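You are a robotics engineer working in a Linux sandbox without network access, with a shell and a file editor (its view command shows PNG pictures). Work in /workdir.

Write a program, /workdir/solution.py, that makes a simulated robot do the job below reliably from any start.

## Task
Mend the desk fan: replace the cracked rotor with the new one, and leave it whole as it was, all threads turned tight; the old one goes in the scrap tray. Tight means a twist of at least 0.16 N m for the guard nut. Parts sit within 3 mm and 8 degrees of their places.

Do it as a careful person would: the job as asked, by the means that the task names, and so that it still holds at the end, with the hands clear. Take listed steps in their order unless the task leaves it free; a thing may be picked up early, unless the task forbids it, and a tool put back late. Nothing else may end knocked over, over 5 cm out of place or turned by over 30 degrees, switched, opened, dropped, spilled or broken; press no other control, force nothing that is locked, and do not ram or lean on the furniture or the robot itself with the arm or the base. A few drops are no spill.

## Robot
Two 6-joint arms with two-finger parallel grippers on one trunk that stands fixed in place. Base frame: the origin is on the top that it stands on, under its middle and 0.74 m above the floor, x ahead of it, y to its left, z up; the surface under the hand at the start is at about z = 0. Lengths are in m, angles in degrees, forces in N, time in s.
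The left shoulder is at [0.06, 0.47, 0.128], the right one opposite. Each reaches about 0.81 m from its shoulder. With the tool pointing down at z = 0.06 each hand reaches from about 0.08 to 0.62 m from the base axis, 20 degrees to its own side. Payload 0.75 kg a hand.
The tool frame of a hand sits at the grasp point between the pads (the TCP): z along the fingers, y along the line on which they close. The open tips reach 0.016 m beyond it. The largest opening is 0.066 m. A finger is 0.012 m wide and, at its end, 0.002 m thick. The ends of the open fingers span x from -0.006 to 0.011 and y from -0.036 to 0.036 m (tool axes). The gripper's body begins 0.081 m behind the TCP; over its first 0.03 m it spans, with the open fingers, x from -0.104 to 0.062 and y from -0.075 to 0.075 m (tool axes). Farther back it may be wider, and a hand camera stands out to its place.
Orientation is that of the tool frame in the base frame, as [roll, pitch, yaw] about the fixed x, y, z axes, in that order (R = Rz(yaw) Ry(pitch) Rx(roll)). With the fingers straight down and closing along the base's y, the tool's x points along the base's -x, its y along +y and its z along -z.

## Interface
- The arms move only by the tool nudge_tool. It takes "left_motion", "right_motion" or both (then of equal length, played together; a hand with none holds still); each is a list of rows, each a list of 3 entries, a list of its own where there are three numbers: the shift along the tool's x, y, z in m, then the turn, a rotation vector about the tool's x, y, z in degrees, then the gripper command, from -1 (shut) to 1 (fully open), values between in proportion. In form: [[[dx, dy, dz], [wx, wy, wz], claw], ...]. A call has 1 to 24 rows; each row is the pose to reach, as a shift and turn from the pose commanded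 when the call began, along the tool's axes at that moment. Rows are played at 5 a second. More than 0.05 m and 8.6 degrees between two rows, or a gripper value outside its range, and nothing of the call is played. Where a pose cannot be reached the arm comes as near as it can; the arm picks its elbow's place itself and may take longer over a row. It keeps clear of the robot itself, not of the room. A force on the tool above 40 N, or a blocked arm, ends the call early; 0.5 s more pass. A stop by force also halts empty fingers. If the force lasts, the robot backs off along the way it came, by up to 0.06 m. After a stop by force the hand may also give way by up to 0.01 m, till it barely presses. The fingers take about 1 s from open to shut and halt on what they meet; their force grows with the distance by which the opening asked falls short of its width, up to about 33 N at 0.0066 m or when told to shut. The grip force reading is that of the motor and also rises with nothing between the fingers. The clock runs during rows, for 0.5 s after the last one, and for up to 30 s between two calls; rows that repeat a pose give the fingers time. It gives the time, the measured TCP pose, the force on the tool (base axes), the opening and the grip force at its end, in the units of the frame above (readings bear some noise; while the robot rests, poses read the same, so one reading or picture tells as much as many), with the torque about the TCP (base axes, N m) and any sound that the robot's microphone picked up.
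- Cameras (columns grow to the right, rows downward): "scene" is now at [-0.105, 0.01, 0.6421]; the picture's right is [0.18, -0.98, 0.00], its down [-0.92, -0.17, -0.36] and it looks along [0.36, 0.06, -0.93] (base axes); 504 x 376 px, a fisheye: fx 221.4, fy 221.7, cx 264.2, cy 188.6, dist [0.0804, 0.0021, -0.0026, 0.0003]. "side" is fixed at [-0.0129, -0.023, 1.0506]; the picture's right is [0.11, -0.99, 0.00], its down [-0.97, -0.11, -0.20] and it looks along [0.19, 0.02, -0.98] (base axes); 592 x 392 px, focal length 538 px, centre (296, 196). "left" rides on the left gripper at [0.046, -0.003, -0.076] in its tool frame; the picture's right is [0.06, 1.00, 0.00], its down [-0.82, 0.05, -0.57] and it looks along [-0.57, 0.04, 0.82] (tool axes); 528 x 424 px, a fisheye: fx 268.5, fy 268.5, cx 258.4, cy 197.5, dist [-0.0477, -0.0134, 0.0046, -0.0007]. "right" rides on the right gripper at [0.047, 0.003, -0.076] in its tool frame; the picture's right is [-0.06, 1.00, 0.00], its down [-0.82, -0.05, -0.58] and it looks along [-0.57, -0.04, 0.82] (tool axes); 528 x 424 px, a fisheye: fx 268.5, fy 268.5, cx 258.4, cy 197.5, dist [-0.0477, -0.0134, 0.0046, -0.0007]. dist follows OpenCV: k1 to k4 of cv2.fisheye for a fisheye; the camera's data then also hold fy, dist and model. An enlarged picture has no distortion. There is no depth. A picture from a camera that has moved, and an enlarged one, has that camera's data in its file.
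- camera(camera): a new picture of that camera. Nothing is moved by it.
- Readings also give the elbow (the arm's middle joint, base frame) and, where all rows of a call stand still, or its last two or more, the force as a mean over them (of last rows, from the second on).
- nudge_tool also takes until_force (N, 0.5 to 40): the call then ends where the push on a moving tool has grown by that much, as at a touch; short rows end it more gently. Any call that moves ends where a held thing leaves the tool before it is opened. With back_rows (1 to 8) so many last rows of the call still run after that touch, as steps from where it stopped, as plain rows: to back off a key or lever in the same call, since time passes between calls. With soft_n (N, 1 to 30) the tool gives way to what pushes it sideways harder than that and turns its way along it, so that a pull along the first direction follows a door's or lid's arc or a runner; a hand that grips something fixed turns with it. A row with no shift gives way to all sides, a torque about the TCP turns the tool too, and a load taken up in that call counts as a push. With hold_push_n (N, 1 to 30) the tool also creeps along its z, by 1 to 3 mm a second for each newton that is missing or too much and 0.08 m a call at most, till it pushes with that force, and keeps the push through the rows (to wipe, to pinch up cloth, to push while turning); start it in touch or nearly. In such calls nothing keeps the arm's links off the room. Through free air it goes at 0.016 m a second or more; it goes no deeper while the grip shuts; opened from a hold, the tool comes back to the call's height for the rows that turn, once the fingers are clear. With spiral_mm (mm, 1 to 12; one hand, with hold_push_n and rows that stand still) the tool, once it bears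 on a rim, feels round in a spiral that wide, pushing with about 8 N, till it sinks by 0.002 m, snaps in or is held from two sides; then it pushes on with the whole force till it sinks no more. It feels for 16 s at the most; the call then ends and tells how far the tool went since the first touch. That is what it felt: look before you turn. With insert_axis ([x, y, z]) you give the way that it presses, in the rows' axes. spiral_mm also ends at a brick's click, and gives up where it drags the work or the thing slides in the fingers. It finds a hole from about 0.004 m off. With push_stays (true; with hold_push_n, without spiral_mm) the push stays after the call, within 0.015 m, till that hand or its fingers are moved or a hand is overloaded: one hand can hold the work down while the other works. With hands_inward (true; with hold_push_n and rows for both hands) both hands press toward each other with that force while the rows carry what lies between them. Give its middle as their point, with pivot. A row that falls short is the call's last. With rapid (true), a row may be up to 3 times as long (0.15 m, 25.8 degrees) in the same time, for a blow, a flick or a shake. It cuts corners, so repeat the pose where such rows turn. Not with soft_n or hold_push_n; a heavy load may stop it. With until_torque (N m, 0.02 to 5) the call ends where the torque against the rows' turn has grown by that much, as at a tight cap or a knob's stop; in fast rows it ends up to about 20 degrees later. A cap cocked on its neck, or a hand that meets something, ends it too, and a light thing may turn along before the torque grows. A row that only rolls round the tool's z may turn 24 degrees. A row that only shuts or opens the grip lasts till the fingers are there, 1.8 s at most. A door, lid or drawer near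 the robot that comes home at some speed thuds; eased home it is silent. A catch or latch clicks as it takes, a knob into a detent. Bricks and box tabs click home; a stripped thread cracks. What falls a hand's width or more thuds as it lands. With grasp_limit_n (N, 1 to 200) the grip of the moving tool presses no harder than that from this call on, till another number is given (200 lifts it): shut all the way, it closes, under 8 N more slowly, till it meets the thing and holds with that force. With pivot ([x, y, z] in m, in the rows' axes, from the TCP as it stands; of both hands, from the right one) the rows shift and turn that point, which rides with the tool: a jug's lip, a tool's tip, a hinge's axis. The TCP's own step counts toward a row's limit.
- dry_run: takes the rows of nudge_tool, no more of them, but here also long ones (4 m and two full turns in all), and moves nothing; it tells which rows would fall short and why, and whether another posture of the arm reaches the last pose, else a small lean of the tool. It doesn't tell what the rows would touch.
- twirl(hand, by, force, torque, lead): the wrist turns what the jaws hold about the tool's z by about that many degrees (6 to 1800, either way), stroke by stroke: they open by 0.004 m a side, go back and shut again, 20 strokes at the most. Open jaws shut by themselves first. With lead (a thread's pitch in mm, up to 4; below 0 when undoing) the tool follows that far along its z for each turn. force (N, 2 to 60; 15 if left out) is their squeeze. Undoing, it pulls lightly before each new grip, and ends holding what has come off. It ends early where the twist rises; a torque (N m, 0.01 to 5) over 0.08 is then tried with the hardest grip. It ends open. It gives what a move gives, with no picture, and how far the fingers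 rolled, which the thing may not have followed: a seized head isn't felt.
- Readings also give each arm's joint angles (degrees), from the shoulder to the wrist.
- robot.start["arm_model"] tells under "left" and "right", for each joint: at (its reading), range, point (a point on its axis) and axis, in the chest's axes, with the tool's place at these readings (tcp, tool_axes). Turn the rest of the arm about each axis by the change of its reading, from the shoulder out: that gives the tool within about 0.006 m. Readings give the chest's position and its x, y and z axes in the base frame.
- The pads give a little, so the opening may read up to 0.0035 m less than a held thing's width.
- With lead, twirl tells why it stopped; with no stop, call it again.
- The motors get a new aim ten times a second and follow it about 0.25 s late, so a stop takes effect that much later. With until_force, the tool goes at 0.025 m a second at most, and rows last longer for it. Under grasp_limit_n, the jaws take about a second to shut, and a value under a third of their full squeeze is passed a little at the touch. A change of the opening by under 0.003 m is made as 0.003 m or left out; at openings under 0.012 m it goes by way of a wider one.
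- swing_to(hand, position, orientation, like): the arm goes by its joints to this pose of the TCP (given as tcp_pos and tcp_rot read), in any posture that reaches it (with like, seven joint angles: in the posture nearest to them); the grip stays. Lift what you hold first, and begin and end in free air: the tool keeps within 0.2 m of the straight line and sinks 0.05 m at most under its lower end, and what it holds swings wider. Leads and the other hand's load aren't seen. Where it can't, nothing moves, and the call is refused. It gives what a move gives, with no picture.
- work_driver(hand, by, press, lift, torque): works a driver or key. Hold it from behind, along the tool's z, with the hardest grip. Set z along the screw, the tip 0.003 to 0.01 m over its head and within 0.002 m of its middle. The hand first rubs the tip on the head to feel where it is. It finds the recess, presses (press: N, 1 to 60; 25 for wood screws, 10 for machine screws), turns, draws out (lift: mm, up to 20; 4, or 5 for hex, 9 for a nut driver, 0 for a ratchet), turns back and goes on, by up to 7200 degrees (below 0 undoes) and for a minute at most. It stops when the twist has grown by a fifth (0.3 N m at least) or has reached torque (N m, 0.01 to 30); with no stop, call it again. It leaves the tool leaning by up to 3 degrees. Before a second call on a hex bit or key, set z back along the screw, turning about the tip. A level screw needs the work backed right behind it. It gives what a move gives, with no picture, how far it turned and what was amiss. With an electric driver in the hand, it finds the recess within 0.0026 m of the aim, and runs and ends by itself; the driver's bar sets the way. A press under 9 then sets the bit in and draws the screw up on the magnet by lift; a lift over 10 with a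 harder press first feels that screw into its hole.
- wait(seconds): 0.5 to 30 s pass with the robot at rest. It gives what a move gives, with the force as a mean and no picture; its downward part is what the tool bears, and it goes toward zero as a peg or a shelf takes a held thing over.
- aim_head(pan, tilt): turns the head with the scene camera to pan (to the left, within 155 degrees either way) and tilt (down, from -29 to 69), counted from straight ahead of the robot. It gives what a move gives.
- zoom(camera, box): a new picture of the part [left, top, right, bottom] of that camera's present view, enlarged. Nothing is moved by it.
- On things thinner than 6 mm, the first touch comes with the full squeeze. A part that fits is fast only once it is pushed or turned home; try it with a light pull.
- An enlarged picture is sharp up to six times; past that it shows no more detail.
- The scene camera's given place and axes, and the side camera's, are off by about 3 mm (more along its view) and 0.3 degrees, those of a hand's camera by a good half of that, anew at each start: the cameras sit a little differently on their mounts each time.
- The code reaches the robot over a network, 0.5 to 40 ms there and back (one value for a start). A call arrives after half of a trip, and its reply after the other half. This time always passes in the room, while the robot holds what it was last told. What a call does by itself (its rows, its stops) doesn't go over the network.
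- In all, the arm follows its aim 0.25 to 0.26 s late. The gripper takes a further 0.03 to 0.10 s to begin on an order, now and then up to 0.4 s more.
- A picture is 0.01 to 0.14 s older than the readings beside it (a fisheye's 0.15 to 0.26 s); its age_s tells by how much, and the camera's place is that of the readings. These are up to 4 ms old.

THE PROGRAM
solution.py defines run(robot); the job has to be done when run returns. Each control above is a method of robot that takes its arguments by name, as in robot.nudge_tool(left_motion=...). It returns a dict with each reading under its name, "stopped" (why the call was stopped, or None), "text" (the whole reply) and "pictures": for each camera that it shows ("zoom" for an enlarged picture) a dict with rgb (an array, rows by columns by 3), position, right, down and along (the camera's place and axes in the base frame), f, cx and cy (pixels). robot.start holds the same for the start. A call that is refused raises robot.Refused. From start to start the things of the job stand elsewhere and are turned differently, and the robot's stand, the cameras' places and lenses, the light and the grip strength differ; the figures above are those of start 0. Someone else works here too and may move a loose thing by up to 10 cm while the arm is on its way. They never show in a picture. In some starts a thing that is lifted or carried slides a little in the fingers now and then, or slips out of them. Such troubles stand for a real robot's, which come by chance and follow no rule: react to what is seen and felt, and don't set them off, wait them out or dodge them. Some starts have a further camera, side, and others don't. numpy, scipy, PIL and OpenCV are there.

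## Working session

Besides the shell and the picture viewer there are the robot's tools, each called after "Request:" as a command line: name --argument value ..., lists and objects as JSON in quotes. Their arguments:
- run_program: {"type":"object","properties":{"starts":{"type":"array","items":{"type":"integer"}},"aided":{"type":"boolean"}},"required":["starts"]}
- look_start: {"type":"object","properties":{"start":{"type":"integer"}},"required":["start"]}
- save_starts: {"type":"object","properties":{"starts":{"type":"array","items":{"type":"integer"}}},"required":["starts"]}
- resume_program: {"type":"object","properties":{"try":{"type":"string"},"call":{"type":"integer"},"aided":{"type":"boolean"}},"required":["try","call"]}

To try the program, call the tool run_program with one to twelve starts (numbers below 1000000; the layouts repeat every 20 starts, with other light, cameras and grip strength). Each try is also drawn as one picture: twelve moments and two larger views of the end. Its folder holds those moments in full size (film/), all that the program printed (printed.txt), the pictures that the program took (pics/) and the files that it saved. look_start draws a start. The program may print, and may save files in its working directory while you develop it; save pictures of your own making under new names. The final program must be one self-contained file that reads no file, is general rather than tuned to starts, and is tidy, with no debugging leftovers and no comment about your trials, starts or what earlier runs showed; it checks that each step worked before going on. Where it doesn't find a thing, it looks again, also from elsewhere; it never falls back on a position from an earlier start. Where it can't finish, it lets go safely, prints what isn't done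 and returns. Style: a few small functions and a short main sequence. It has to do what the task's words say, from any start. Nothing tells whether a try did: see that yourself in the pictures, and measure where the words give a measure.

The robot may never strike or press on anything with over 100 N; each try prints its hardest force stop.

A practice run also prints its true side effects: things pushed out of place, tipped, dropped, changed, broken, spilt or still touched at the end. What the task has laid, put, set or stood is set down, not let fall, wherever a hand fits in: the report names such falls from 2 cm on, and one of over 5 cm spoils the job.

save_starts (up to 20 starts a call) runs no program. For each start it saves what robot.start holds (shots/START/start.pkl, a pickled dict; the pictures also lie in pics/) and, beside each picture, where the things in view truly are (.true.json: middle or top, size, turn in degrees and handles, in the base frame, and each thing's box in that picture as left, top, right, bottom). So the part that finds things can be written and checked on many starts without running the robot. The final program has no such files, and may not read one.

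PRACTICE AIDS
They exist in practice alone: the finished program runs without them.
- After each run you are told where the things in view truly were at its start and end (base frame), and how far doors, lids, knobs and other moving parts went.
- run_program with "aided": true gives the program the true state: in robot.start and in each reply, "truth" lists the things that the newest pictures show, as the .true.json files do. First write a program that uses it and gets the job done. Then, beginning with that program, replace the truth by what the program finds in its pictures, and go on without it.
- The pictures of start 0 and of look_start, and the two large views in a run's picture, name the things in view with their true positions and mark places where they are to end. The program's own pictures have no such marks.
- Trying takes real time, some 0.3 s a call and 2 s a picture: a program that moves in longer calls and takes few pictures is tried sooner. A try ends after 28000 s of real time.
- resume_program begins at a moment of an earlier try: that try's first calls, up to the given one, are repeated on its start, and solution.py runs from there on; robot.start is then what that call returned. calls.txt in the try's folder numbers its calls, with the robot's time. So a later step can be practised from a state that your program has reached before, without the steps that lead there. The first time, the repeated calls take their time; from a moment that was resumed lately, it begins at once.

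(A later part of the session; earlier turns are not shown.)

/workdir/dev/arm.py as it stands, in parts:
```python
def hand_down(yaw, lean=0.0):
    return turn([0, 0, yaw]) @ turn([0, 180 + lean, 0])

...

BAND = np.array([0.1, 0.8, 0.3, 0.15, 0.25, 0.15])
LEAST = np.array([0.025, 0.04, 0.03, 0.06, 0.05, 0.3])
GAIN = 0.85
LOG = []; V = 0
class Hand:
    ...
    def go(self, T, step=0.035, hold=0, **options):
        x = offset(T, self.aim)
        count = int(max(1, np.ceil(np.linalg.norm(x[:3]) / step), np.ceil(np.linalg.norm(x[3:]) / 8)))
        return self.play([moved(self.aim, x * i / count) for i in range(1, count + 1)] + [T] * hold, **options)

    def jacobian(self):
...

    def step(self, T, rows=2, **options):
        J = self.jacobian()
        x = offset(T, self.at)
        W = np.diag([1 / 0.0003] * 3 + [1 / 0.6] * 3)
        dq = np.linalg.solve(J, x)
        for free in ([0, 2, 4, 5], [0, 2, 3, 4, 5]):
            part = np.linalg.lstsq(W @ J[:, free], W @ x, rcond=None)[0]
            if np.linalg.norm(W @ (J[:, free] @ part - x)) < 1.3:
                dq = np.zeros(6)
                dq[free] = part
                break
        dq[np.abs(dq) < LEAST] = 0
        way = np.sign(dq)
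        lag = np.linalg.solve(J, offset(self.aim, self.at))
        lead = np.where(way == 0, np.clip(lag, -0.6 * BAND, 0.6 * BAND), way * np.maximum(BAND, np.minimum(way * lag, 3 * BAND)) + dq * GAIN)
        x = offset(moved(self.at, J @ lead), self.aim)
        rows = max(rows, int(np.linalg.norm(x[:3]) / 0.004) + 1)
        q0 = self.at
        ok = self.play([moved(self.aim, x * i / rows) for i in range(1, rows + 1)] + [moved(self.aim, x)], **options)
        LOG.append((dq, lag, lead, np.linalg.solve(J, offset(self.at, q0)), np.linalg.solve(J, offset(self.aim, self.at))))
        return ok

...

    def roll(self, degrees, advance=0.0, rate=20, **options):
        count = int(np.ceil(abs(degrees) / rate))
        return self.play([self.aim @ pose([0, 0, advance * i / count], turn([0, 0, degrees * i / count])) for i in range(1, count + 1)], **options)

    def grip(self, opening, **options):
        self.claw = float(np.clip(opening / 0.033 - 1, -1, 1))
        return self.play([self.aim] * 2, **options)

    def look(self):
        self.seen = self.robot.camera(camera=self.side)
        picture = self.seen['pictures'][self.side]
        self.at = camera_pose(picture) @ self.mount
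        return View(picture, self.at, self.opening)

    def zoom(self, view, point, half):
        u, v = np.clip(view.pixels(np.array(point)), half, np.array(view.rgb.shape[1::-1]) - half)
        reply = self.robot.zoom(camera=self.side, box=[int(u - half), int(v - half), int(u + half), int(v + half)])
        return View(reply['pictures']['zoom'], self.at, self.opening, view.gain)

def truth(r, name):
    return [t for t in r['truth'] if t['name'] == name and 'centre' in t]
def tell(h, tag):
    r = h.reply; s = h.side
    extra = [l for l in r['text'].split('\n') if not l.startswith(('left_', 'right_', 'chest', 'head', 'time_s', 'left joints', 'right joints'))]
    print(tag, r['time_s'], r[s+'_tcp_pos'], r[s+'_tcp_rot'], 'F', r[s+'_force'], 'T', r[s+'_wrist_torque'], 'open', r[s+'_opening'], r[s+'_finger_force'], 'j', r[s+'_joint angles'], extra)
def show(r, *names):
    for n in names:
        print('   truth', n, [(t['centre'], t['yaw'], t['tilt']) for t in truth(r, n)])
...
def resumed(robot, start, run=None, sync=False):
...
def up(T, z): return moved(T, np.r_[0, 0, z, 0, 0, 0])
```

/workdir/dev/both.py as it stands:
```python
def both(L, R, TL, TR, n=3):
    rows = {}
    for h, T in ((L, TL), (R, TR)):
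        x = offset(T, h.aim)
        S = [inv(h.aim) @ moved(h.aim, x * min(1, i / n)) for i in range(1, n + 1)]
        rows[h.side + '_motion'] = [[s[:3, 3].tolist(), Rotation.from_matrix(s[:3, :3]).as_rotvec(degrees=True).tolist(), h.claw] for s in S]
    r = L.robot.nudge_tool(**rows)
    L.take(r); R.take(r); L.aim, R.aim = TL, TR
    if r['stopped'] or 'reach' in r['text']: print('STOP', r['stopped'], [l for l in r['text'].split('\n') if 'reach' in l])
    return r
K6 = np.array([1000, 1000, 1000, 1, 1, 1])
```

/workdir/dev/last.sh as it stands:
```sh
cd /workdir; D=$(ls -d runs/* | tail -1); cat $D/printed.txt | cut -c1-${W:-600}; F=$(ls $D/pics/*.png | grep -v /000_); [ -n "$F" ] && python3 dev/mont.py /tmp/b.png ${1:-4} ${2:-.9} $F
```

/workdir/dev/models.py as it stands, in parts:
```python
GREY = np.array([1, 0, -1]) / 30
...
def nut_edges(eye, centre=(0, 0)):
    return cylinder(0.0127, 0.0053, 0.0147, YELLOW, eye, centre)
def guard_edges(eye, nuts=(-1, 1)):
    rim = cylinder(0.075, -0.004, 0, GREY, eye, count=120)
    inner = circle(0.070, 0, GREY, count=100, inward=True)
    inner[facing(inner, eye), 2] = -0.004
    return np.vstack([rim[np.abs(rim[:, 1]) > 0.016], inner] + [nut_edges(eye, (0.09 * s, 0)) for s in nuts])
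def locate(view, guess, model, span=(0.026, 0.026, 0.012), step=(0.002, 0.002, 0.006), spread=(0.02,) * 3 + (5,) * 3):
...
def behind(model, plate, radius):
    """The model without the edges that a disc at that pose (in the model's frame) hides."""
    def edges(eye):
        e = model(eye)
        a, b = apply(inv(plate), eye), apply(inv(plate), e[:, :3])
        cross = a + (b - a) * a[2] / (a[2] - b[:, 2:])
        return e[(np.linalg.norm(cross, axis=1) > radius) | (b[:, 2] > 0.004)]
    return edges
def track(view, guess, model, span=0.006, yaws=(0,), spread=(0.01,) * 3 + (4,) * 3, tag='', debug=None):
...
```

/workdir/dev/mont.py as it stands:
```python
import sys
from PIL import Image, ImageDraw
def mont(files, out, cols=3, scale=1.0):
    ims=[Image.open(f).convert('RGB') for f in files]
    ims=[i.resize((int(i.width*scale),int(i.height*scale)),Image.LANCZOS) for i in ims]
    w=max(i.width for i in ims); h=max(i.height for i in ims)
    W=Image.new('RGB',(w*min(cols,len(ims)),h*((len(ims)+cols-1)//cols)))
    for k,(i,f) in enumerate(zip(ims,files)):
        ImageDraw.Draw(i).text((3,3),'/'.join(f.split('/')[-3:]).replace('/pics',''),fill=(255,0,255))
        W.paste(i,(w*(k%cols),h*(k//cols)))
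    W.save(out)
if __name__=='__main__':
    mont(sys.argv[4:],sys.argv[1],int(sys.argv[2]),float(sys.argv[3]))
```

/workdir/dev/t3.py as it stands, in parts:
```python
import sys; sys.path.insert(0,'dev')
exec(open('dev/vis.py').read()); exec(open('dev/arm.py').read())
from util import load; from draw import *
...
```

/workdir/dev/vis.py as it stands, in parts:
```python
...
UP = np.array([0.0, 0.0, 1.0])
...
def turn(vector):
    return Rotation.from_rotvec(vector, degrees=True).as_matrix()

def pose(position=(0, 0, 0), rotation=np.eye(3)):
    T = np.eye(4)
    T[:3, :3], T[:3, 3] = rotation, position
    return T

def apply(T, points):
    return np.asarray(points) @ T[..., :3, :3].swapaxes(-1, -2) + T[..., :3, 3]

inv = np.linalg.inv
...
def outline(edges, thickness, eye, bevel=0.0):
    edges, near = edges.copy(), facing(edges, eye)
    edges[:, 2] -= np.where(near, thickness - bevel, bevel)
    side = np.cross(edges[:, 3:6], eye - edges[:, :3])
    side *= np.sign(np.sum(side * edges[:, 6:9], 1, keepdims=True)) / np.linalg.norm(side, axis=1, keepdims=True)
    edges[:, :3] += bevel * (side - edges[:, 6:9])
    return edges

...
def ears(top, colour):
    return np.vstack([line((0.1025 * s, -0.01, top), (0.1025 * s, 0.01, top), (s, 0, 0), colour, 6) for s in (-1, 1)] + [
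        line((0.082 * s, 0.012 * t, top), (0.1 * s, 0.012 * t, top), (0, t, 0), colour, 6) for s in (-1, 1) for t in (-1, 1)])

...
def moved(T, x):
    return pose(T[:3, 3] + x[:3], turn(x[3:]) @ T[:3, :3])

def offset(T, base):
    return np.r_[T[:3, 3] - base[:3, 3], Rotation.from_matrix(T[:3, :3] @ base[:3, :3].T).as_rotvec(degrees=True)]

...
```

View /tmp/b.png

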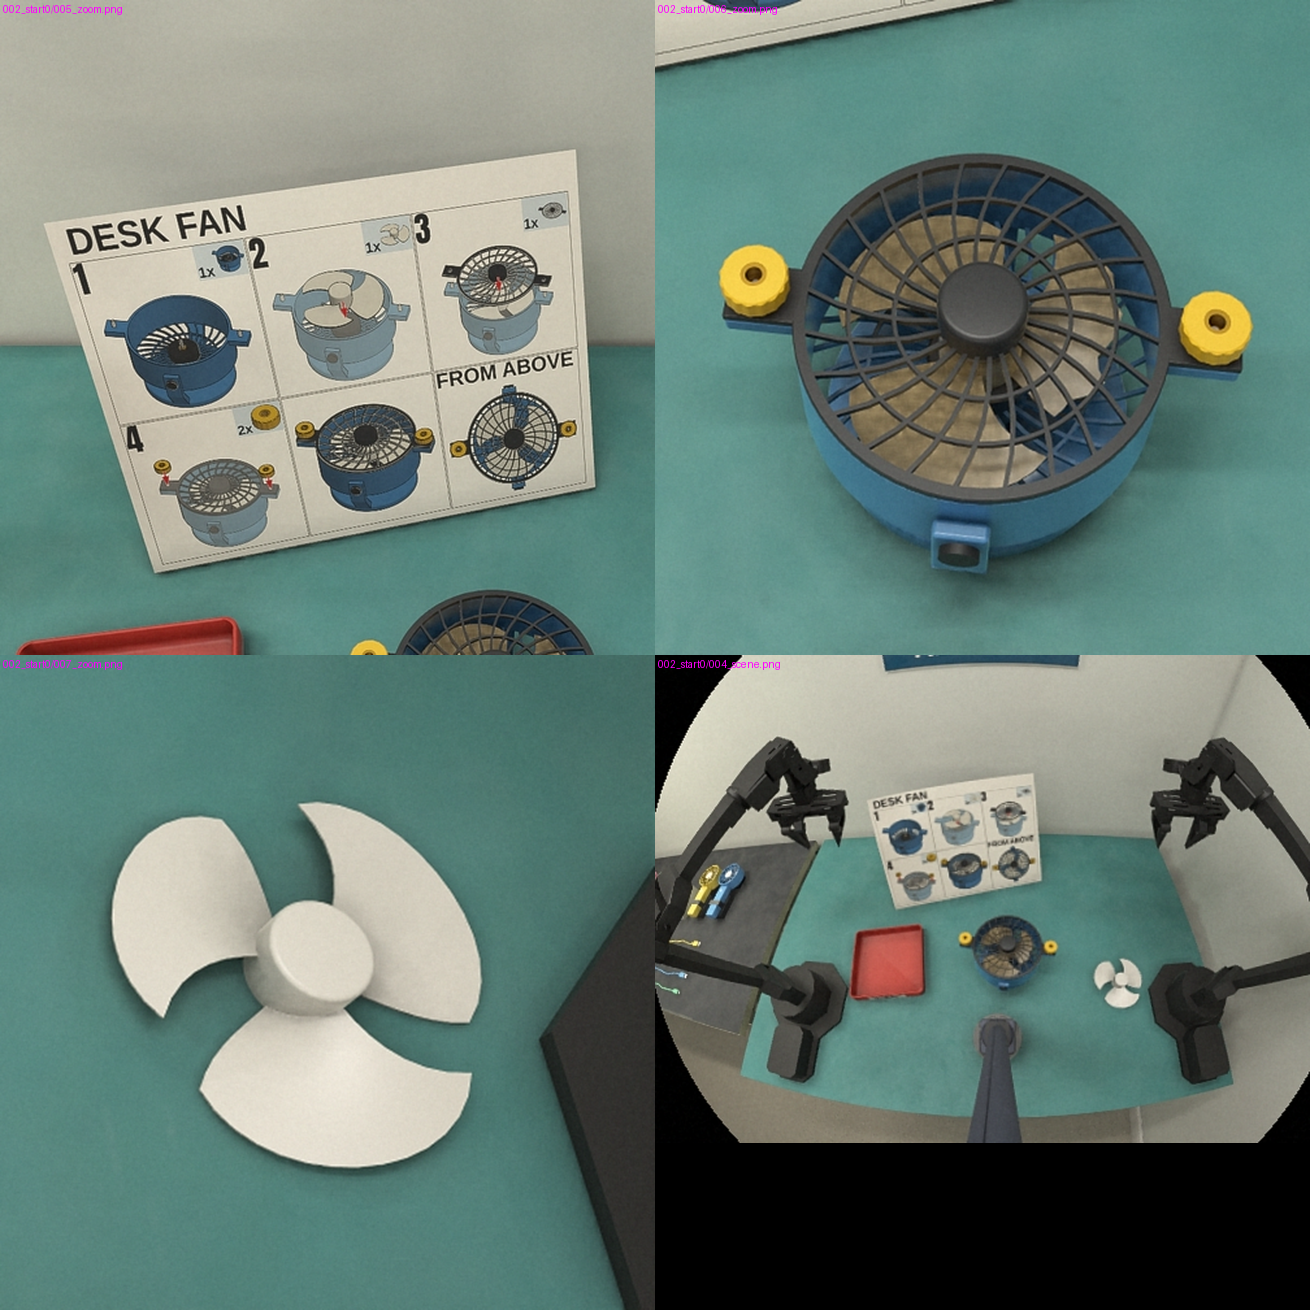

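```bash
cd /workdir; python3 - <<'E'
s=open('dev/arm.py').read()
a=s.index('    def step(self'); b=s.index('    def roll(')
s=s[:a]+'''    def yielding(self, force):
        J = self.jacobian()
        J[3:] = np.radians(J[3:])
        J = np.degrees(J)
        x = J @ (J[:3].T @ force / STIFFNESS)
        return np.r_[x[:3], np.degrees(x[3:])]

    def settle(self, T, within=0.001, tries=5, depth=0.002):
        errs = []
        for i in range(tries):
            x = offset(T, self.at)
            errs.append((x[:3] * 1000).round(1).tolist())
            if np.linalg.norm(x[:2]) < within and x[2] > -depth and np.linalg.norm(x[3:]) < 1.5:
                break
            x[2] = min(x[2], 0)
            self.go(moved(self.aim, x * GAIN), step=0.005, hold=1)
        if V: print('  settle', errs, (offset(T, self.at) * K6).round(1))

'''+s[b:]
s=s.replace("BAND = np.array([0.1, 0.8, 0.3, 0.15, 0.25, 0.15])\nLEAST = np.array([0.025, 0.04, 0.03, 0.06, 0.05, 0.3])\n","STIFFNESS = np.array([150, 150, 250, 50, 80, 13])\n")
open('dev/arm.py','w').write(s)
E
cat > dev/e1.py <<'E'
def run(robot):
    global V; V = 1
    L, R = resumed(robot, 1, run='023')
    fan = pose([.307, -.003, .099], turn([0, 0, -106]))
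    held = np.array([[-0.7471, -0.6645, 0.0178, -0.0029], [-0.6646, 0.7472, -0.0025, 0.0004], [-0.0117, -0.0137, -0.9998, 0.0315], [0, 0, 0, 1]])
    held[:3, :3] = Rotation.from_matrix(held[:3, :3]).as_matrix()
    def see():
        nonlocal fan, held
        v = R.look()
        part = track(v, R.at @ held, rotor_edges, .003, tag='held'); held = inv(R.at) @ part
        fan = track(v, fan, behind(housing_edges, inv(fan) @ part @ pose([0, 0, .008]), .066), tag='fan')
        print('rel', (offset(inv(fan) @ part, np.eye(4)) * K6).round(1), R.force, R.reply.get('sound'), [(t['centre'], t['tilt']) for t in truth(R.seen, 'new rotor') + truth(R.seen, 'desk fan')])
    see()
    base = R.aim
    print((R.yielding(-UP) * K6).round(2), (offset(R.aim, R.at) * K6).round(1))
    for f in (5, 10, 15, 20, 25, 15, 0, -5, -10, -15, -5):
        R.go(moved(base, R.yielding(-UP * f)), step=.005, hold=1); tell(R, f); see()
E
cat > dev/b.sh <<'E'
cd /workdir; cat dev/vis.py dev/arm.py dev/models.py dev/both.py dev/${1:-e1}.py > solution.py
E
sh dev/b.sh
```

```text
(no output)
```

Request:
resume_program --try "023_start1" --call 325 --aided true

```text
start 1: the program ran to its end; ended at 440 s after 24 calls; force stops 1, the hardest at 47 N; side effects: df rotor is still touched; picture: runs/025_start1/film.png
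truly, at the start (base frame, m): desk fan middle [0.292, 0.001, 0.053], turned -127.0 degrees; fan guard middle [0.292, 0.001, 0.104], turned -127.0 degrees; new rotor middle [0.252, -0.238, 0.014], turned -105.0 degrees; guard nut middle [0.346, 0.073, 0.106], turned -127.0 degrees; guard nut middle [0.237, -0.07, 0.106], turned -127.0 degrees; cracked rotor middle [0.289, 0.001, 0.078], turned -127.0 degrees; scrap tray top [0.26, 0.326, 0.004], turned -105.0 degrees; scrap tray middle [0.26, 0.326, 0.015], turned -105.0 degrees; leaflet middle [0.596, 0.017, 0.133], turned -92.0 degrees
truly, at the end (base frame, m): desk fan middle [0.307, -0.006, 0.054], turned -109.0 degrees; fan guard middle [0.424, -0.198, 0.009], turned -115.0 degrees; new rotor middle [0.305, -0.008, 0.079], turned -93.0 degrees; guard nut middle [0.144, 0.127, 0.008], turned -133.0 degrees; guard nut middle [0.145, -0.129, 0.008], turned -135.0 degrees; cracked rotor middle [0.251, 0.312, 0.018], turned -63.0 degrees; scrap tray top [0.26, 0.326, 0.004], turned -105.0 degrees; scrap tray middle [0.26, 0.326, 0.015], turned -105.0 degrees; leaflet middle [0.598, 0.017, 0.133], turned -92.0 degrees
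   0.1 -34.   -0.4   0.1 125.8] [ -8.7 -14.1  14.6] None [([0.306, -0.008, 0.078], 0), ([0.308, -0.006, 0.053], 0)]
0 433.1 [0.305, -0.0059, 0.095] [179.2, -1.2, -117.8] F [-1.3, -0.8, -1.8] T [-0.02, -0.33, 0.01] open 0.0324 32.7 j [61.9, 37.8, 0.0, 58.8, 0.8, 84.7, -0.5] ['stops so far: 1, the hardest at 47 N']
  track held 0.99 87 [-0. -0.  0. -0.  0. -0.] [0.1 0.1 0.2 0.2 0.3 0.1]
  track fan 0.99 104 [-0.1 -0.   0.2  0.  -0.1 -0. ] [0.4 0.3 0.1 0.3 0.4 0.3]
rel [ -0.2   0.1 -34.   -0.4   0.1 125.9] [-1.3 -0.8 -1.8] None [([0.306, -0.008, 0.078], 0), ([0.308, -0.006, 0.053], 0)]
-5 434.6 [0.3049, -0.0061, 0.0951] [179.2, -0.9, -117.7] F [12.2, 22.8, 1.0] T [-0.7, 0.16, 0.04] open 0.0324 33.1 j [61.9, 37.5, 0.0, 59.2, 0.8, 84.2, -0.6] ['stops so far: 1, the hardest at 47 N']
  track held 0.99 88 [-0.  -0.1 -0.  -0.2  0.1  0. ] [0.1 0.1 0.2 0.2 0.3 0.1]
  track fan 0.99 104 [ 0.1 -0.1  0.2  0.1  0.   0.1] [0.4 0.3 0.1 0.3 0.4 0.3]
rel [ -0.2   0.1 -34.   -0.3   0.  125.9] [12.2 22.8  1. ] None [([0.306, -0.008, 0.078], 0), ([0.308, -0.007, 0.053], 0)]
-10 436.1 [0.3048, -0.0055, 0.098] [179.0, -0.8, -117.7] F [4.0, 6.8, -8.4] T [-0.33, 0.23, -0.03] open 0.0324 33.3 j [61.9, 37.4, 0.0, 58.7, 1.0, 84.7, -0.6] ['stops so far: 1, the hardest at 47 N']
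  track held 0.99 88 [ 0.   0.   0.  -0.   0.1 -0. ] [0.1 0.1 0.2 0.2 0.3 0.1]
  track fan 0.99 104 [-0.2  0.4  3.3  0.2  0.1 -0. ] [0.4 0.3 0.1 0.3 0.4 0.3]
rel [ -0.2   0.1 -33.9  -0.4   0.  125.9] [ 4.   6.8 -8.4] None [([0.306, -0.008, 0.081], 0), ([0.308, -0.006, 0.056], 0)]
-15 437.6 [0.3057, -0.0032, 0.1019] [179.0, -0.2, -117.7] F [12.3, 22.4, -7.0] T [-0.32, 0.3, 0.03] open 0.0324 33.5 j [61.9, 37.4, 0.0, 58.1, 1.0, 84.8, -0.6] ['stops so far: 1, the hardest at 47 N']
  track held 0.99 88 [-0. -0. -0. -0. -0.  0.] [0.1 0.1 0.2 0.2 0.3 0.1]
  track fan 0.99 104 [ 1.   2.2  3.8  0.5 -0.2  0. ] [0.4 0.3 0.1 0.3 0.4 0.3]
rel [ -0.2   0.1 -34.   -0.4  -0.  125.8] [12.3 22.4 -7. ] None [([0.307, -0.005, 0.084], 1), ([0.309, -0.003, 0.06], 1)]
-5 439.5 [0.3042, -0.0062, 0.0965] [179.0, -0.9, -117.7] F [6.2, 13.1, -2.6] T [-0.39, 0.21, 0.0] open 0.0324 33.2 j [61.9, 37.4, 0.0, 59.2, 1.0, 84.4, -0.6] ['stops so far: 1, the hardest at 47 N']
  track held 0.99 88 [ 0. -0.  0. -0.  0. -0.] [0.1 0.1 0.2 0.2 0.3 0.1]
  track fan 0.99 104 [-1.7 -2.7 -5.4 -0.6  0.4 -0. ] [0.4 0.3 0.1 0.3 0.4 0.3]
rel [ -0.2   0.1 -33.9  -0.4   0.  125.8] [ 6.2 13.1 -2.6] None [([0.305, -0.008, 0.079], 0), ([0.307, -0.006, 0.054], 0)]
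```

```bash
cd /workdir; grep -v track runs/025_start1/printed.txt | cut -c1-330; tail -30 runs/025_start1/calls.txt
```

```text
rel [ -0.2   0.  -32.9  -0.3   0.1 125.9] [-3.4 -6.8  5.1] None [([0.306, -0.008, 0.079], 0), ([0.308, -0.006, 0.053], 0)]
[-0.16 -0.34 -2.18 -0.24  0.12  0.  ] [-0.4 -0.3  0.7  0.2 -0.2  0.1]
5 422.6 [0.3049, -0.006, 0.0969] [179.0, -1.0, -117.8] F [-3.4, -6.7, 12.3] T [-0.03, -0.03, 0.04] open 0.0324 32.7 j [61.8, 37.6, 0.0, 58.7, 1.0, 84.8, -0.5] []
rel [ -0.2   0.1 -33.   -0.3  -0.  125.9] [-3.4 -6.7 12.3] None [([0.306, -0.008, 0.079], 0), ([0.308, -0.006, 0.053], 0)]
10 424.1 [0.3052, -0.006, 0.0958] [179.1, -1.1, -117.8] F [5.9, 11.9, 27.0] T [-0.41, 0.25, 0.02] open 0.0324 33.4 j [61.8, 37.7, 0.0, 58.8, 0.9, 84.7, -0.5] ['heard: snap']
rel [ -0.2   0.2 -34.   -0.3  -0.  125.9] [ 5.9 11.9 27. ] None [([0.306, -0.008, 0.078], 0), ([0.308, -0.006, 0.053], 0)]
15 425.6 [0.3052, -0.006, 0.0957] [179.0, -1.2, -117.8] F [-8.9, -17.6, 21.5] T [0.45, -0.34, -0.01] open 0.0324 33.4 j [61.8, 37.8, 0.0, 58.6, 1.0, 84.9, -0.5] []
rel [ -0.2   0.1 -34.   -0.3  -0.  125.9] [ -8.9 -17.6  21.5] None [([0.306, -0.008, 0.078], 0), ([0.308, -0.006, 0.053], 0)]
20 427.1 [0.3052, -0.0059, 0.0956] [179.0, -1.2, -117.8] F [-7.7, -14.5, 30.8] T [0.34, -0.24, 0.02] open 0.0324 33.1 j [61.8, 37.8, 0.0, 58.5, 1.0, 84.9, -0.5] []
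rel [ -0.2   0.1 -34.   -0.3  -0.  125.9] [ -7.7 -14.5  30.8] None [([0.306, -0.008, 0.078], 0), ([0.308, -0.006, 0.053], 0)]
STOP right stopped in row 4 (right hand): the force on the tool passed its limit at 47 N (the readings are from after the stop); the commanded pose is now the measured one
25 428.5 [0.3051, -0.006, 0.095] [179.1, -1.2, -117.8] F [-1.0, 0.7, 0.7] T [-0.45, -0.4, -0.03] open 0.0328 32.9 j [61.8, 37.8, 0.0, 58.7, 0.9, 84.7, -0.5] ['stops so far: 1, the hardest at 47 N', 'stopped in row 4 (right hand): the force on the tool passed its limit at 47 N (the readings are from after the stop); the commanded
rel [ -0.2   0.2 -34.   -0.4   0.2 125.9] [-1.   0.7  0.7] None [([0.306, -0.008, 0.078], 0), ([0.308, -0.006, 0.053], 0)]
15 430.8 [0.3051, -0.0059, 0.0947] [179.2, -1.3, -117.8] F [-8.7, -14.1, 14.6] T [0.36, -0.31, -0.04] open 0.0324 33.2 j [61.8, 37.9, 0.0, 58.6, 0.8, 84.9, -0.5] ['stops so far: 1, the hardest at 47 N']
rel [ -0.2   0.1 -34.   -0.4   0.1 125.8] [ -8.7 -14.1  14.6] None [([0.306, -0.008, 0.078], 0), ([0.308, -0.006, 0.053], 0)]
0 433.1 [0.305, -0.0059, 0.095] [179.2, -1.2, -117.8] F [-1.3, -0.8, -1.8] T [-0.02, -0.33, 0.01] open 0.0324 32.7 j [61.9, 37.8, 0.0, 58.8, 0.8, 84.7, -0.5] ['stops so far: 1, the hardest at 47 N']
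rel [ -0.2   0.1 -34.   -0.4   0.1 125.9] [-1.3 -0.8 -1.8] None [([0.306, -0.008, 0.078], 0), ([0.308, -0.006, 0.053], 0)]
-5 434.6 [0.3049, -0.0061, 0.0951] [179.2, -0.9, -117.7] F [12.2, 22.8, 1.0] T [-0.7, 0.16, 0.04] open 0.0324 33.1 j [61.9, 37.5, 0.0, 59.2, 0.8, 84.2, -0.6] ['stops so far: 1, the hardest at 47 N']
rel [ -0.2   0.1 -34.   -0.3   0.  125.9] [12.2 22.8  1. ] None [([0.306, -0.008, 0.078], 0), ([0.308, -0.007, 0.053], 0)]
-10 436.1 [0.3048, -0.0055, 0.098] [179.0, -0.8, -117.7] F [4.0, 6.8, -8.4] T [-0.33, 0.23, -0.03] open 0.0324 33.3 j [61.9, 37.4, 0.0, 58.7, 1.0, 84.7, -0.6] ['stops so far: 1, the hardest at 47 N']
rel [ -0.2   0.1 -33.9  -0.4   0.  125.9] [ 4.   6.8 -8.4] None [([0.306, -0.008, 0.081], 0), ([0.308, -0.006, 0.056], 0)]
-15 437.6 [0.3057, -0.0032, 0.1019] [179.0, -0.2, -117.7] F [12.3, 22.4, -7.0] T [-0.32, 0.3, 0.03] open 0.0324 33.5 j [61.9, 37.4, 0.0, 58.1, 1.0, 84.8, -0.6] ['stops so far: 1, the hardest at 47 N']
rel [ -0.2   0.1 -34.   -0.4  -0.  125.8] [12.3 22.4 -7. ] None [([0.307, -0.005, 0.084], 1), ([0.309, -0.003, 0.06], 1)]
-5 439.5 [0.3042, -0.0062, 0.0965] [179.0, -0.9, -117.7] F [6.2, 13.1, -2.6] T [-0.39, 0.21, 0.0] open 0.0324 33.2 j [61.9, 37.4, 0.0, 59.2, 1.0, 84.4, -0.6] ['stops so far: 1, the hardest at 47 N']
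rel [ -0.2   0.1 -33.9  -0.4   0.  125.8] [ 6.2 13.1 -2.6] None [([0.305, -0.008, 0.079], 0), ([0.307, -0.006, 0.054], 0)]
320 417.1 s nudge_tool
321 417.2 s camera
322 418.5 s nudge_tool
323 418.5 s camera
324 419.9 s nudge_tool
325 420.0 s camera
326 421.1 s wait
327 421.1 s camera
328 422.6 s nudge_tool
329 422.6 s camera
330 424.1 s nudge_tool
331 424.1 s camera
332 425.6 s nudge_tool
333 425.6 s camera
334 427.1 s nudge_tool
335 427.1 s camera
336 428.5 s nudge_tool
337 428.5 s camera
338 430.8 s nudge_tool
339 430.8 s camera
340 433.1 s nudge_tool
341 433.1 s camera
342 434.6 s nudge_tool
343 434.7 s camera
344 436.1 s nudge_tool
345 436.2 s camera
346 437.6 s nudge_tool
347 437.7 s camera
348 439.5 s nudge_tool
349 439.6 s camera
```

```bash
cd /workdir
python3 - <<'E'
s=open('dev/models.py').read()
s=s.replace("    return np.vstack([rim[np.abs(rim[:, 1]) > 0.016], inner] + [nut_edges(eye, (0.09 * s, 0)) for s in nuts])",
"""    tabs = outline(ears(0, GREY), 0.004, eye)
    return np.vstack([rim[np.abs(rim[:, 1]) > 0.016], inner, tabs[~np.isin(np.sign(tabs[:, 0]), nuts)]] + [nut_edges(eye, (0.09 * s, 0)) for s in nuts])
def bare_guard(eye): return guard_edges(eye, ())""")
open('dev/models.py','w').write(s)
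E
cat > dev/e1.py <<'E'
def yaw_of(T): return np.degrees(np.arctan2(T[1, 0], T[0, 0]))
def run(robot):
    global V; V = 1
    L, R = resumed(robot, 1, run='025')
    fan = pose([.307, -.003, .099], turn([0, 0, -106]))
    R.go(moved(R.aim, R.yielding(UP * 10)), step=.005); tell(R, 'unload'); print(R.reply.keys())
    R.grip(.06); R.go(up(R.aim, .1))
    grasp = pose([0, 0, .019], hand_down(90))
    R.go(up(fan @ grasp, .07)); R.go(up(fan @ grasp, .03), hold=1)
    fan = track(R.look(), fan, housing_edges, tag='fan'); print(fan)
    guard = pose([.424, -.198, .004], turn([0, 0, -115]))
    R.go(up(R.aim, .06)); R.go(up(guard @ grasp, .17)); R.go(up(guard @ grasp, .05), hold=1)
    v = R.look(); guard = track(v, guard, bare_guard, .02, yaws=(-8, 0, 8), tag='guard')
    R.zoom(v, apply(guard, [.09, 0, 0]), 44)
    R.go(up(guard @ grasp, .02), hold=1); R.settle(up(guard @ grasp, .015))
    guard = track(R.look(), guard, bare_guard, tag='guard')
    R.settle(guard @ grasp); R.grip(0); tell(R, 'grip')
    R.go(up(R.aim, .06), hold=1)
    held = inv(R.at) @ track(R.look(), R.at @ inv(grasp), bare_guard, tag='held'); print(held)
    R.go(up(R.aim, .14)); R.go(up(fan, .07) @ inv(held))
    for z in (.04, .025, .016):
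        R.go(up(fan, z + .006) @ inv(held), hold=1); R.settle(up(fan, z) @ inv(held))
        v = R.look()
        part = track(v, R.at @ held, bare_guard, .003, tag='held')
        f2 = track(v, fan, housing_edges, .003, tag='fan')
        print('rel', (offset(inv(fan) @ part, np.eye(4)) * K6).round(1), (offset(inv(f2) @ part, np.eye(4)) * K6).round(1)); show(R.seen, 'desk fan', 'fan guard')
E
sh dev/b.sh
```

```text
(no output)
```

Request:
resume_program --try "025_start1" --call 331 --aided true

```text
start 1: the program ran to its end; ended at 457 s after 34 calls; force stops 0; side effects: df guard is still touched; picture: runs/026_start1/film.png
truly, at the start (base frame, m): desk fan middle [0.292, 0.001, 0.053], turned -127.0 degrees; fan guard middle [0.292, 0.001, 0.104], turned -127.0 degrees; new rotor middle [0.252, -0.238, 0.014], turned -105.0 degrees; guard nut middle [0.346, 0.073, 0.106], turned -127.0 degrees; guard nut middle [0.237, -0.07, 0.106], turned -127.0 degrees; cracked rotor middle [0.289, 0.001, 0.078], turned -127.0 degrees; scrap tray top [0.26, 0.326, 0.004], turned -105.0 degrees; scrap tray middle [0.26, 0.326, 0.015], turned -105.0 degrees; leaflet middle [0.596, 0.017, 0.133], turned -92.0 degrees
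truly, at the end (base frame, m): desk fan middle [0.308, -0.006, 0.053], turned -109.0 degrees; fan guard middle [0.307, -0.007, 0.114], turned -109.0 degrees; new rotor middle [0.306, -0.008, 0.078], turned -93.0 degrees; guard nut middle [0.144, 0.127, 0.008], turned -133.0 degrees; guard nut middle [0.145, -0.129, 0.008], turned -135.0 degrees; cracked rotor middle [0.251, 0.312, 0.018], turned -63.0 degrees; scrap tray top [0.26, 0.326, 0.004], turned -105.0 degrees; scrap tray middle [0.26, 0.326, 0.015], turned -105.0 degrees; leaflet middle [0.599, 0.017, 0.133], turned -92.0 degrees
t_tcp_pos', 'right_tcp_rot', 'right_force', 'right_wrist_torque', 'right_opening', 'right_finger_force', 'right_joint angles', 'right_elbow', "right joints allow a turn about the tool's z of", 'chest position', 'chest axes', 'head pan, tilt', 'truth', 'pictures'])
  track fan 0.99 153 [-0.5 -2.2 -0.4  0.7  1.1  0.5] [0.2 0.2 0.1 0.3 0.2 0.1]
[[-0.2679  0.9633  0.0185  0.3065]
 [-0.9634 -0.2677 -0.0128 -0.0052]
 [-0.0074 -0.0212  0.9997  0.0986]
 [ 0.      0.      0.      1.    ]]
  track guard 0.67 184 [ 0.1  2.5 -0.9  0.9  0.4  3.4] [0.2 0.2 0.2 0.4 0.3 0.2]
  settle [[1.5, -3.8, -3.7], [-0.1, 1.2, 0.9], [-0.3, 1.2, 2.7], [-0.2, 1.3, 2.9], [-0.4, 1.1, 3.4]] [-0.3  1.1  3.5  0.   0.1  0.3]
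  track guard 0.77 153 [ 1.5 -1.2  1.1  0.1  0.5 -0.1] [0.2 0.3 0.1 0.4 0.2 0.2]
  settle [[0.8, -0.3, -10.5], [1.7, -1.0, -5.3], [1.8, 0.0, -1.1], [0.6, -0.2, 2.2]] [ 0.6 -0.2  2.2 -0.1 -0.2 -0.1]
grip 448.3 [0.4254, -0.1965, 0.0203] [179.2, -1.4, 158.4] F [-1.1, -0.2, 3.0] T [-0.05, -0.14, 0.05] open 0.0344 32.7 j [36.1, 28.1, 0.0, 90.7, 1.9, 61.2, 56.8] []
  track held 0.84 122 [ 0.6 -0.   2.9  0.3 -0.3 -0.5] [0.2 0.3 0.1 0.3 0.2 0.1]
[[ 0.0098 -0.9999  0.003  -0.0007]
 [-0.9999 -0.0098 -0.0081  0.0005]
 [ 0.0081 -0.0029 -1.      0.0159]
 [ 0.      0.      0.      1.    ]]
  settle [[-0.7, 0.9, 12.4], [0.0, -0.0, 21.4]] [ 0.  -0.  21.4  1.1 -0.4 -0.1]
  track held 0.69 123 [-0.4  0.5 -0.1 -1.2  0.  -0.2] [0.2 0.3 0.2 0.3 0.3 0.1]
  track fan 0.46 139 [-1.2  0.9  1.1 -0.8 -3.7 -0.2] [0.7 0.6 0.4 0.8 0.9 0.5]
rel [-0.7 -0.7 18.6  0.1 -2.3 -0.2] [-0.2  1.9 17.4 -3.6 -2.5  0.1]
   truth desk fan [([0.308, -0.006, 0.053], -109.0, 0)]
   truth fan guard [([0.307, -0.007, 0.121], -109.0, 2)]
  settle [[0.3, 0.5, 6.9]] [ 0.3  0.5  6.9  1.2 -0.5 -0.1]
  track held 0.71 124 [-0.4  0.4 -0.2 -1.   0.2 -0.2] [0.2 0.3 0.2 0.3 0.3 0.1]
  track fan 0.45 139 [-0.9  0.6  0.7 -0.5 -2.8 -0.1] [0.6 0.5 0.3 0.7 0.8 0.5]
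rel [ 0.1 -0.8 18.  -0.1 -2.2 -0.2] [ 0.4  1.2 17.3 -3.  -2.5 -0. ]
   truth desk fan [([0.308, -0.006, 0.053], -109.0, 0)]
   truth fan guard [([0.307, -0.007, 0.121], -109.0, 2)]
  settle [[0.2, 0.2, 5.0]] [ 0.2  0.2  5.   1.2 -0.5 -0.1]
  track held 0.75 122 [-0.7 -0.2  0.  -0.1 -0.4  0.1] [0.2 0.3 0.2 0.3 0.2 0.2]
  track fan 0.39 133 [-0.7  0.4  0.3 -0.2 -2.3  0. ] [0.3 0.6 0.3 0.8 0.4 0.3]
rel [ 0.7 -0.9 11.2  0.2 -1.1  0.1] [ 0.8  0.3 11.  -2.1 -1.5  0.1]
   truth desk fan [([0.308, -0.006, 0.053], -109.0, 0)]
   truth fan guard [([0.307, -0.007, 0.114], -109.0, 2)]
```

```bash
cd /workdir; sh dev/last.sh 3 1
```

```text
unload 426.8 [0.3049, -0.006, 0.0959] [179.1, -1.2, -117.8] F [-6.0, -9.5, 2.4] T [0.55, -0.26, -0.02] open 0.0324 32.7 j [61.8, 37.8, 0.0, 58.4, 0.9, 85.0, -0.5] []
dict_keys(['stopped', 'text', 'time_s', 'left_tcp_pos', 'left_tcp_rot', 'left_force', 'left_wrist_torque', 'left_opening', 'left_finger_force', 'left_joint angles', 'left_elbow', 'right_tcp_pos', 'right_tcp_rot', 'right_force', 'right_wrist_torque', 'right_opening', 'right_finger_force', 'right_joint angles', 'right_elbow', "right joints allow a turn about the tool's z of", 'chest position', 'chest axes', 'head pan, tilt', 'truth', 'pictures'])
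  track fan 0.99 153 [-0.5 -2.2 -0.4  0.7  1.1  0.5] [0.2 0.2 0.1 0.3 0.2 0.1]
[[-0.2679  0.9633  0.0185  0.3065]
 [-0.9634 -0.2677 -0.0128 -0.0052]
 [-0.0074 -0.0212  0.9997  0.0986]
 [ 0.      0.      0.      1.    ]]
  track guard 0.67 184 [ 0.1  2.5 -0.9  0.9  0.4  3.4] [0.2 0.2 0.2 0.4 0.3 0.2]
  settle [[1.5, -3.8, -3.7], [-0.1, 1.2, 0.9], [-0.3, 1.2, 2.7], [-0.2, 1.3, 2.9], [-0.4, 1.1, 3.4]] [-0.3  1.1  3.5  0.   0.1  0.3]
  track guard 0.77 153 [ 1.5 -1.2  1.1  0.1  0.5 -0.1] [0.2 0.3 0.1 0.4 0.2 0.2]
  settle [[0.8, -0.3, -10.5], [1.7, -1.0, -5.3], [1.8, 0.0, -1.1], [0.6, -0.2, 2.2]] [ 0.6 -0.2  2.2 -0.1 -0.2 -0.1]
grip 448.3 [0.4254, -0.1965, 0.0203] [179.2, -1.4, 158.4] F [-1.1, -0.2, 3.0] T [-0.05, -0.14, 0.05] open 0.0344 32.7 j [36.1, 28.1, 0.0, 90.7, 1.9, 61.2, 56.8] []
  track held 0.84 122 [ 0.6 -0.   2.9  0.3 -0.3 -0.5] [0.2 0.3 0.1 0.3 0.2 0.1]
[[ 0.0098 -0.9999  0.003  -0.0007]
 [-0.9999 -0.0098 -0.0081  0.0005]
 [ 0.0081 -0.0029 -1.      0.0159]
 [ 0.      0.      0.      1.    ]]
  settle [[-0.7, 0.9, 12.4], [0.0, -0.0, 21.4]] [ 0.  -0.  21.4  1.1 -0.4 -0.1]
  track held 0.69 123 [-0.4  0.5 -0.1 -1.2  0.  -0.2] [0.2 0.3 0.2 0.3 0.3 0.1]
  track fan 0.46 139 [-1.2  0.9  1.1 -0.8 -3.7 -0.2] [0.7 0.6 0.4 0.8 0.9 0.5]
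rel [-0.7 -0.7 18.6  0.1 -2.3 -0.2] [-0.2  1.9 17.4 -3.6 -2.5  0.1]
   truth desk fan [([0.308, -0.006, 0.053], -109.0, 0)]
   truth fan guard [([0.307, -0.007, 0.121], -109.0, 2)]
  settle [[0.3, 0.5, 6.9]] [ 0.3  0.5  6.9  1.2 -0.5 -0.1]
  track held 0.71 124 [-0.4  0.4 -0.2 -1.   0.2 -0.2] [0.2 0.3 0.2 0.3 0.3 0.1]
  track fan 0.45 139 [-0.9  0.6  0.7 -0.5 -2.8 -0.1] [0.6 0.5 0.3 0.7 0.8 0.5]
rel [ 0.1 -0.8 18.  -0.1 -2.2 -0.2] [ 0.4  1.2 17.3 -3.  -2.5 -0. ]
   truth desk fan [([0.308, -0.006, 0.053], -109.0, 0)]
   truth fan guard [([0.307, -0.007, 0.121], -109.0, 2)]
  settle [[0.2, 0.2, 5.0]] [ 0.2  0.2  5.   1.2 -0.5 -0.1]
  track held 0.75 122 [-0.7 -0.2  0.  -0.1 -0.4  0.1] [0.2 0.3 0.2 0.3 0.2 0.2]
  track fan 0.39 133 [-0.7  0.4  0.3 -0.2 -2.3  0. ] [0.3 0.6 0.3 0.8 0.4 0.3]
rel [ 0.7 -0.9 11.2  0.2 -1.1  0.1] [ 0.8  0.3 11.  -2.1 -1.5  0.1]
   truth desk fan [([0.308, -0.006, 0.053], -109.0, 0)]
   truth fan guard [([0.307, -0.007, 0.114], -109.0, 2)]
```

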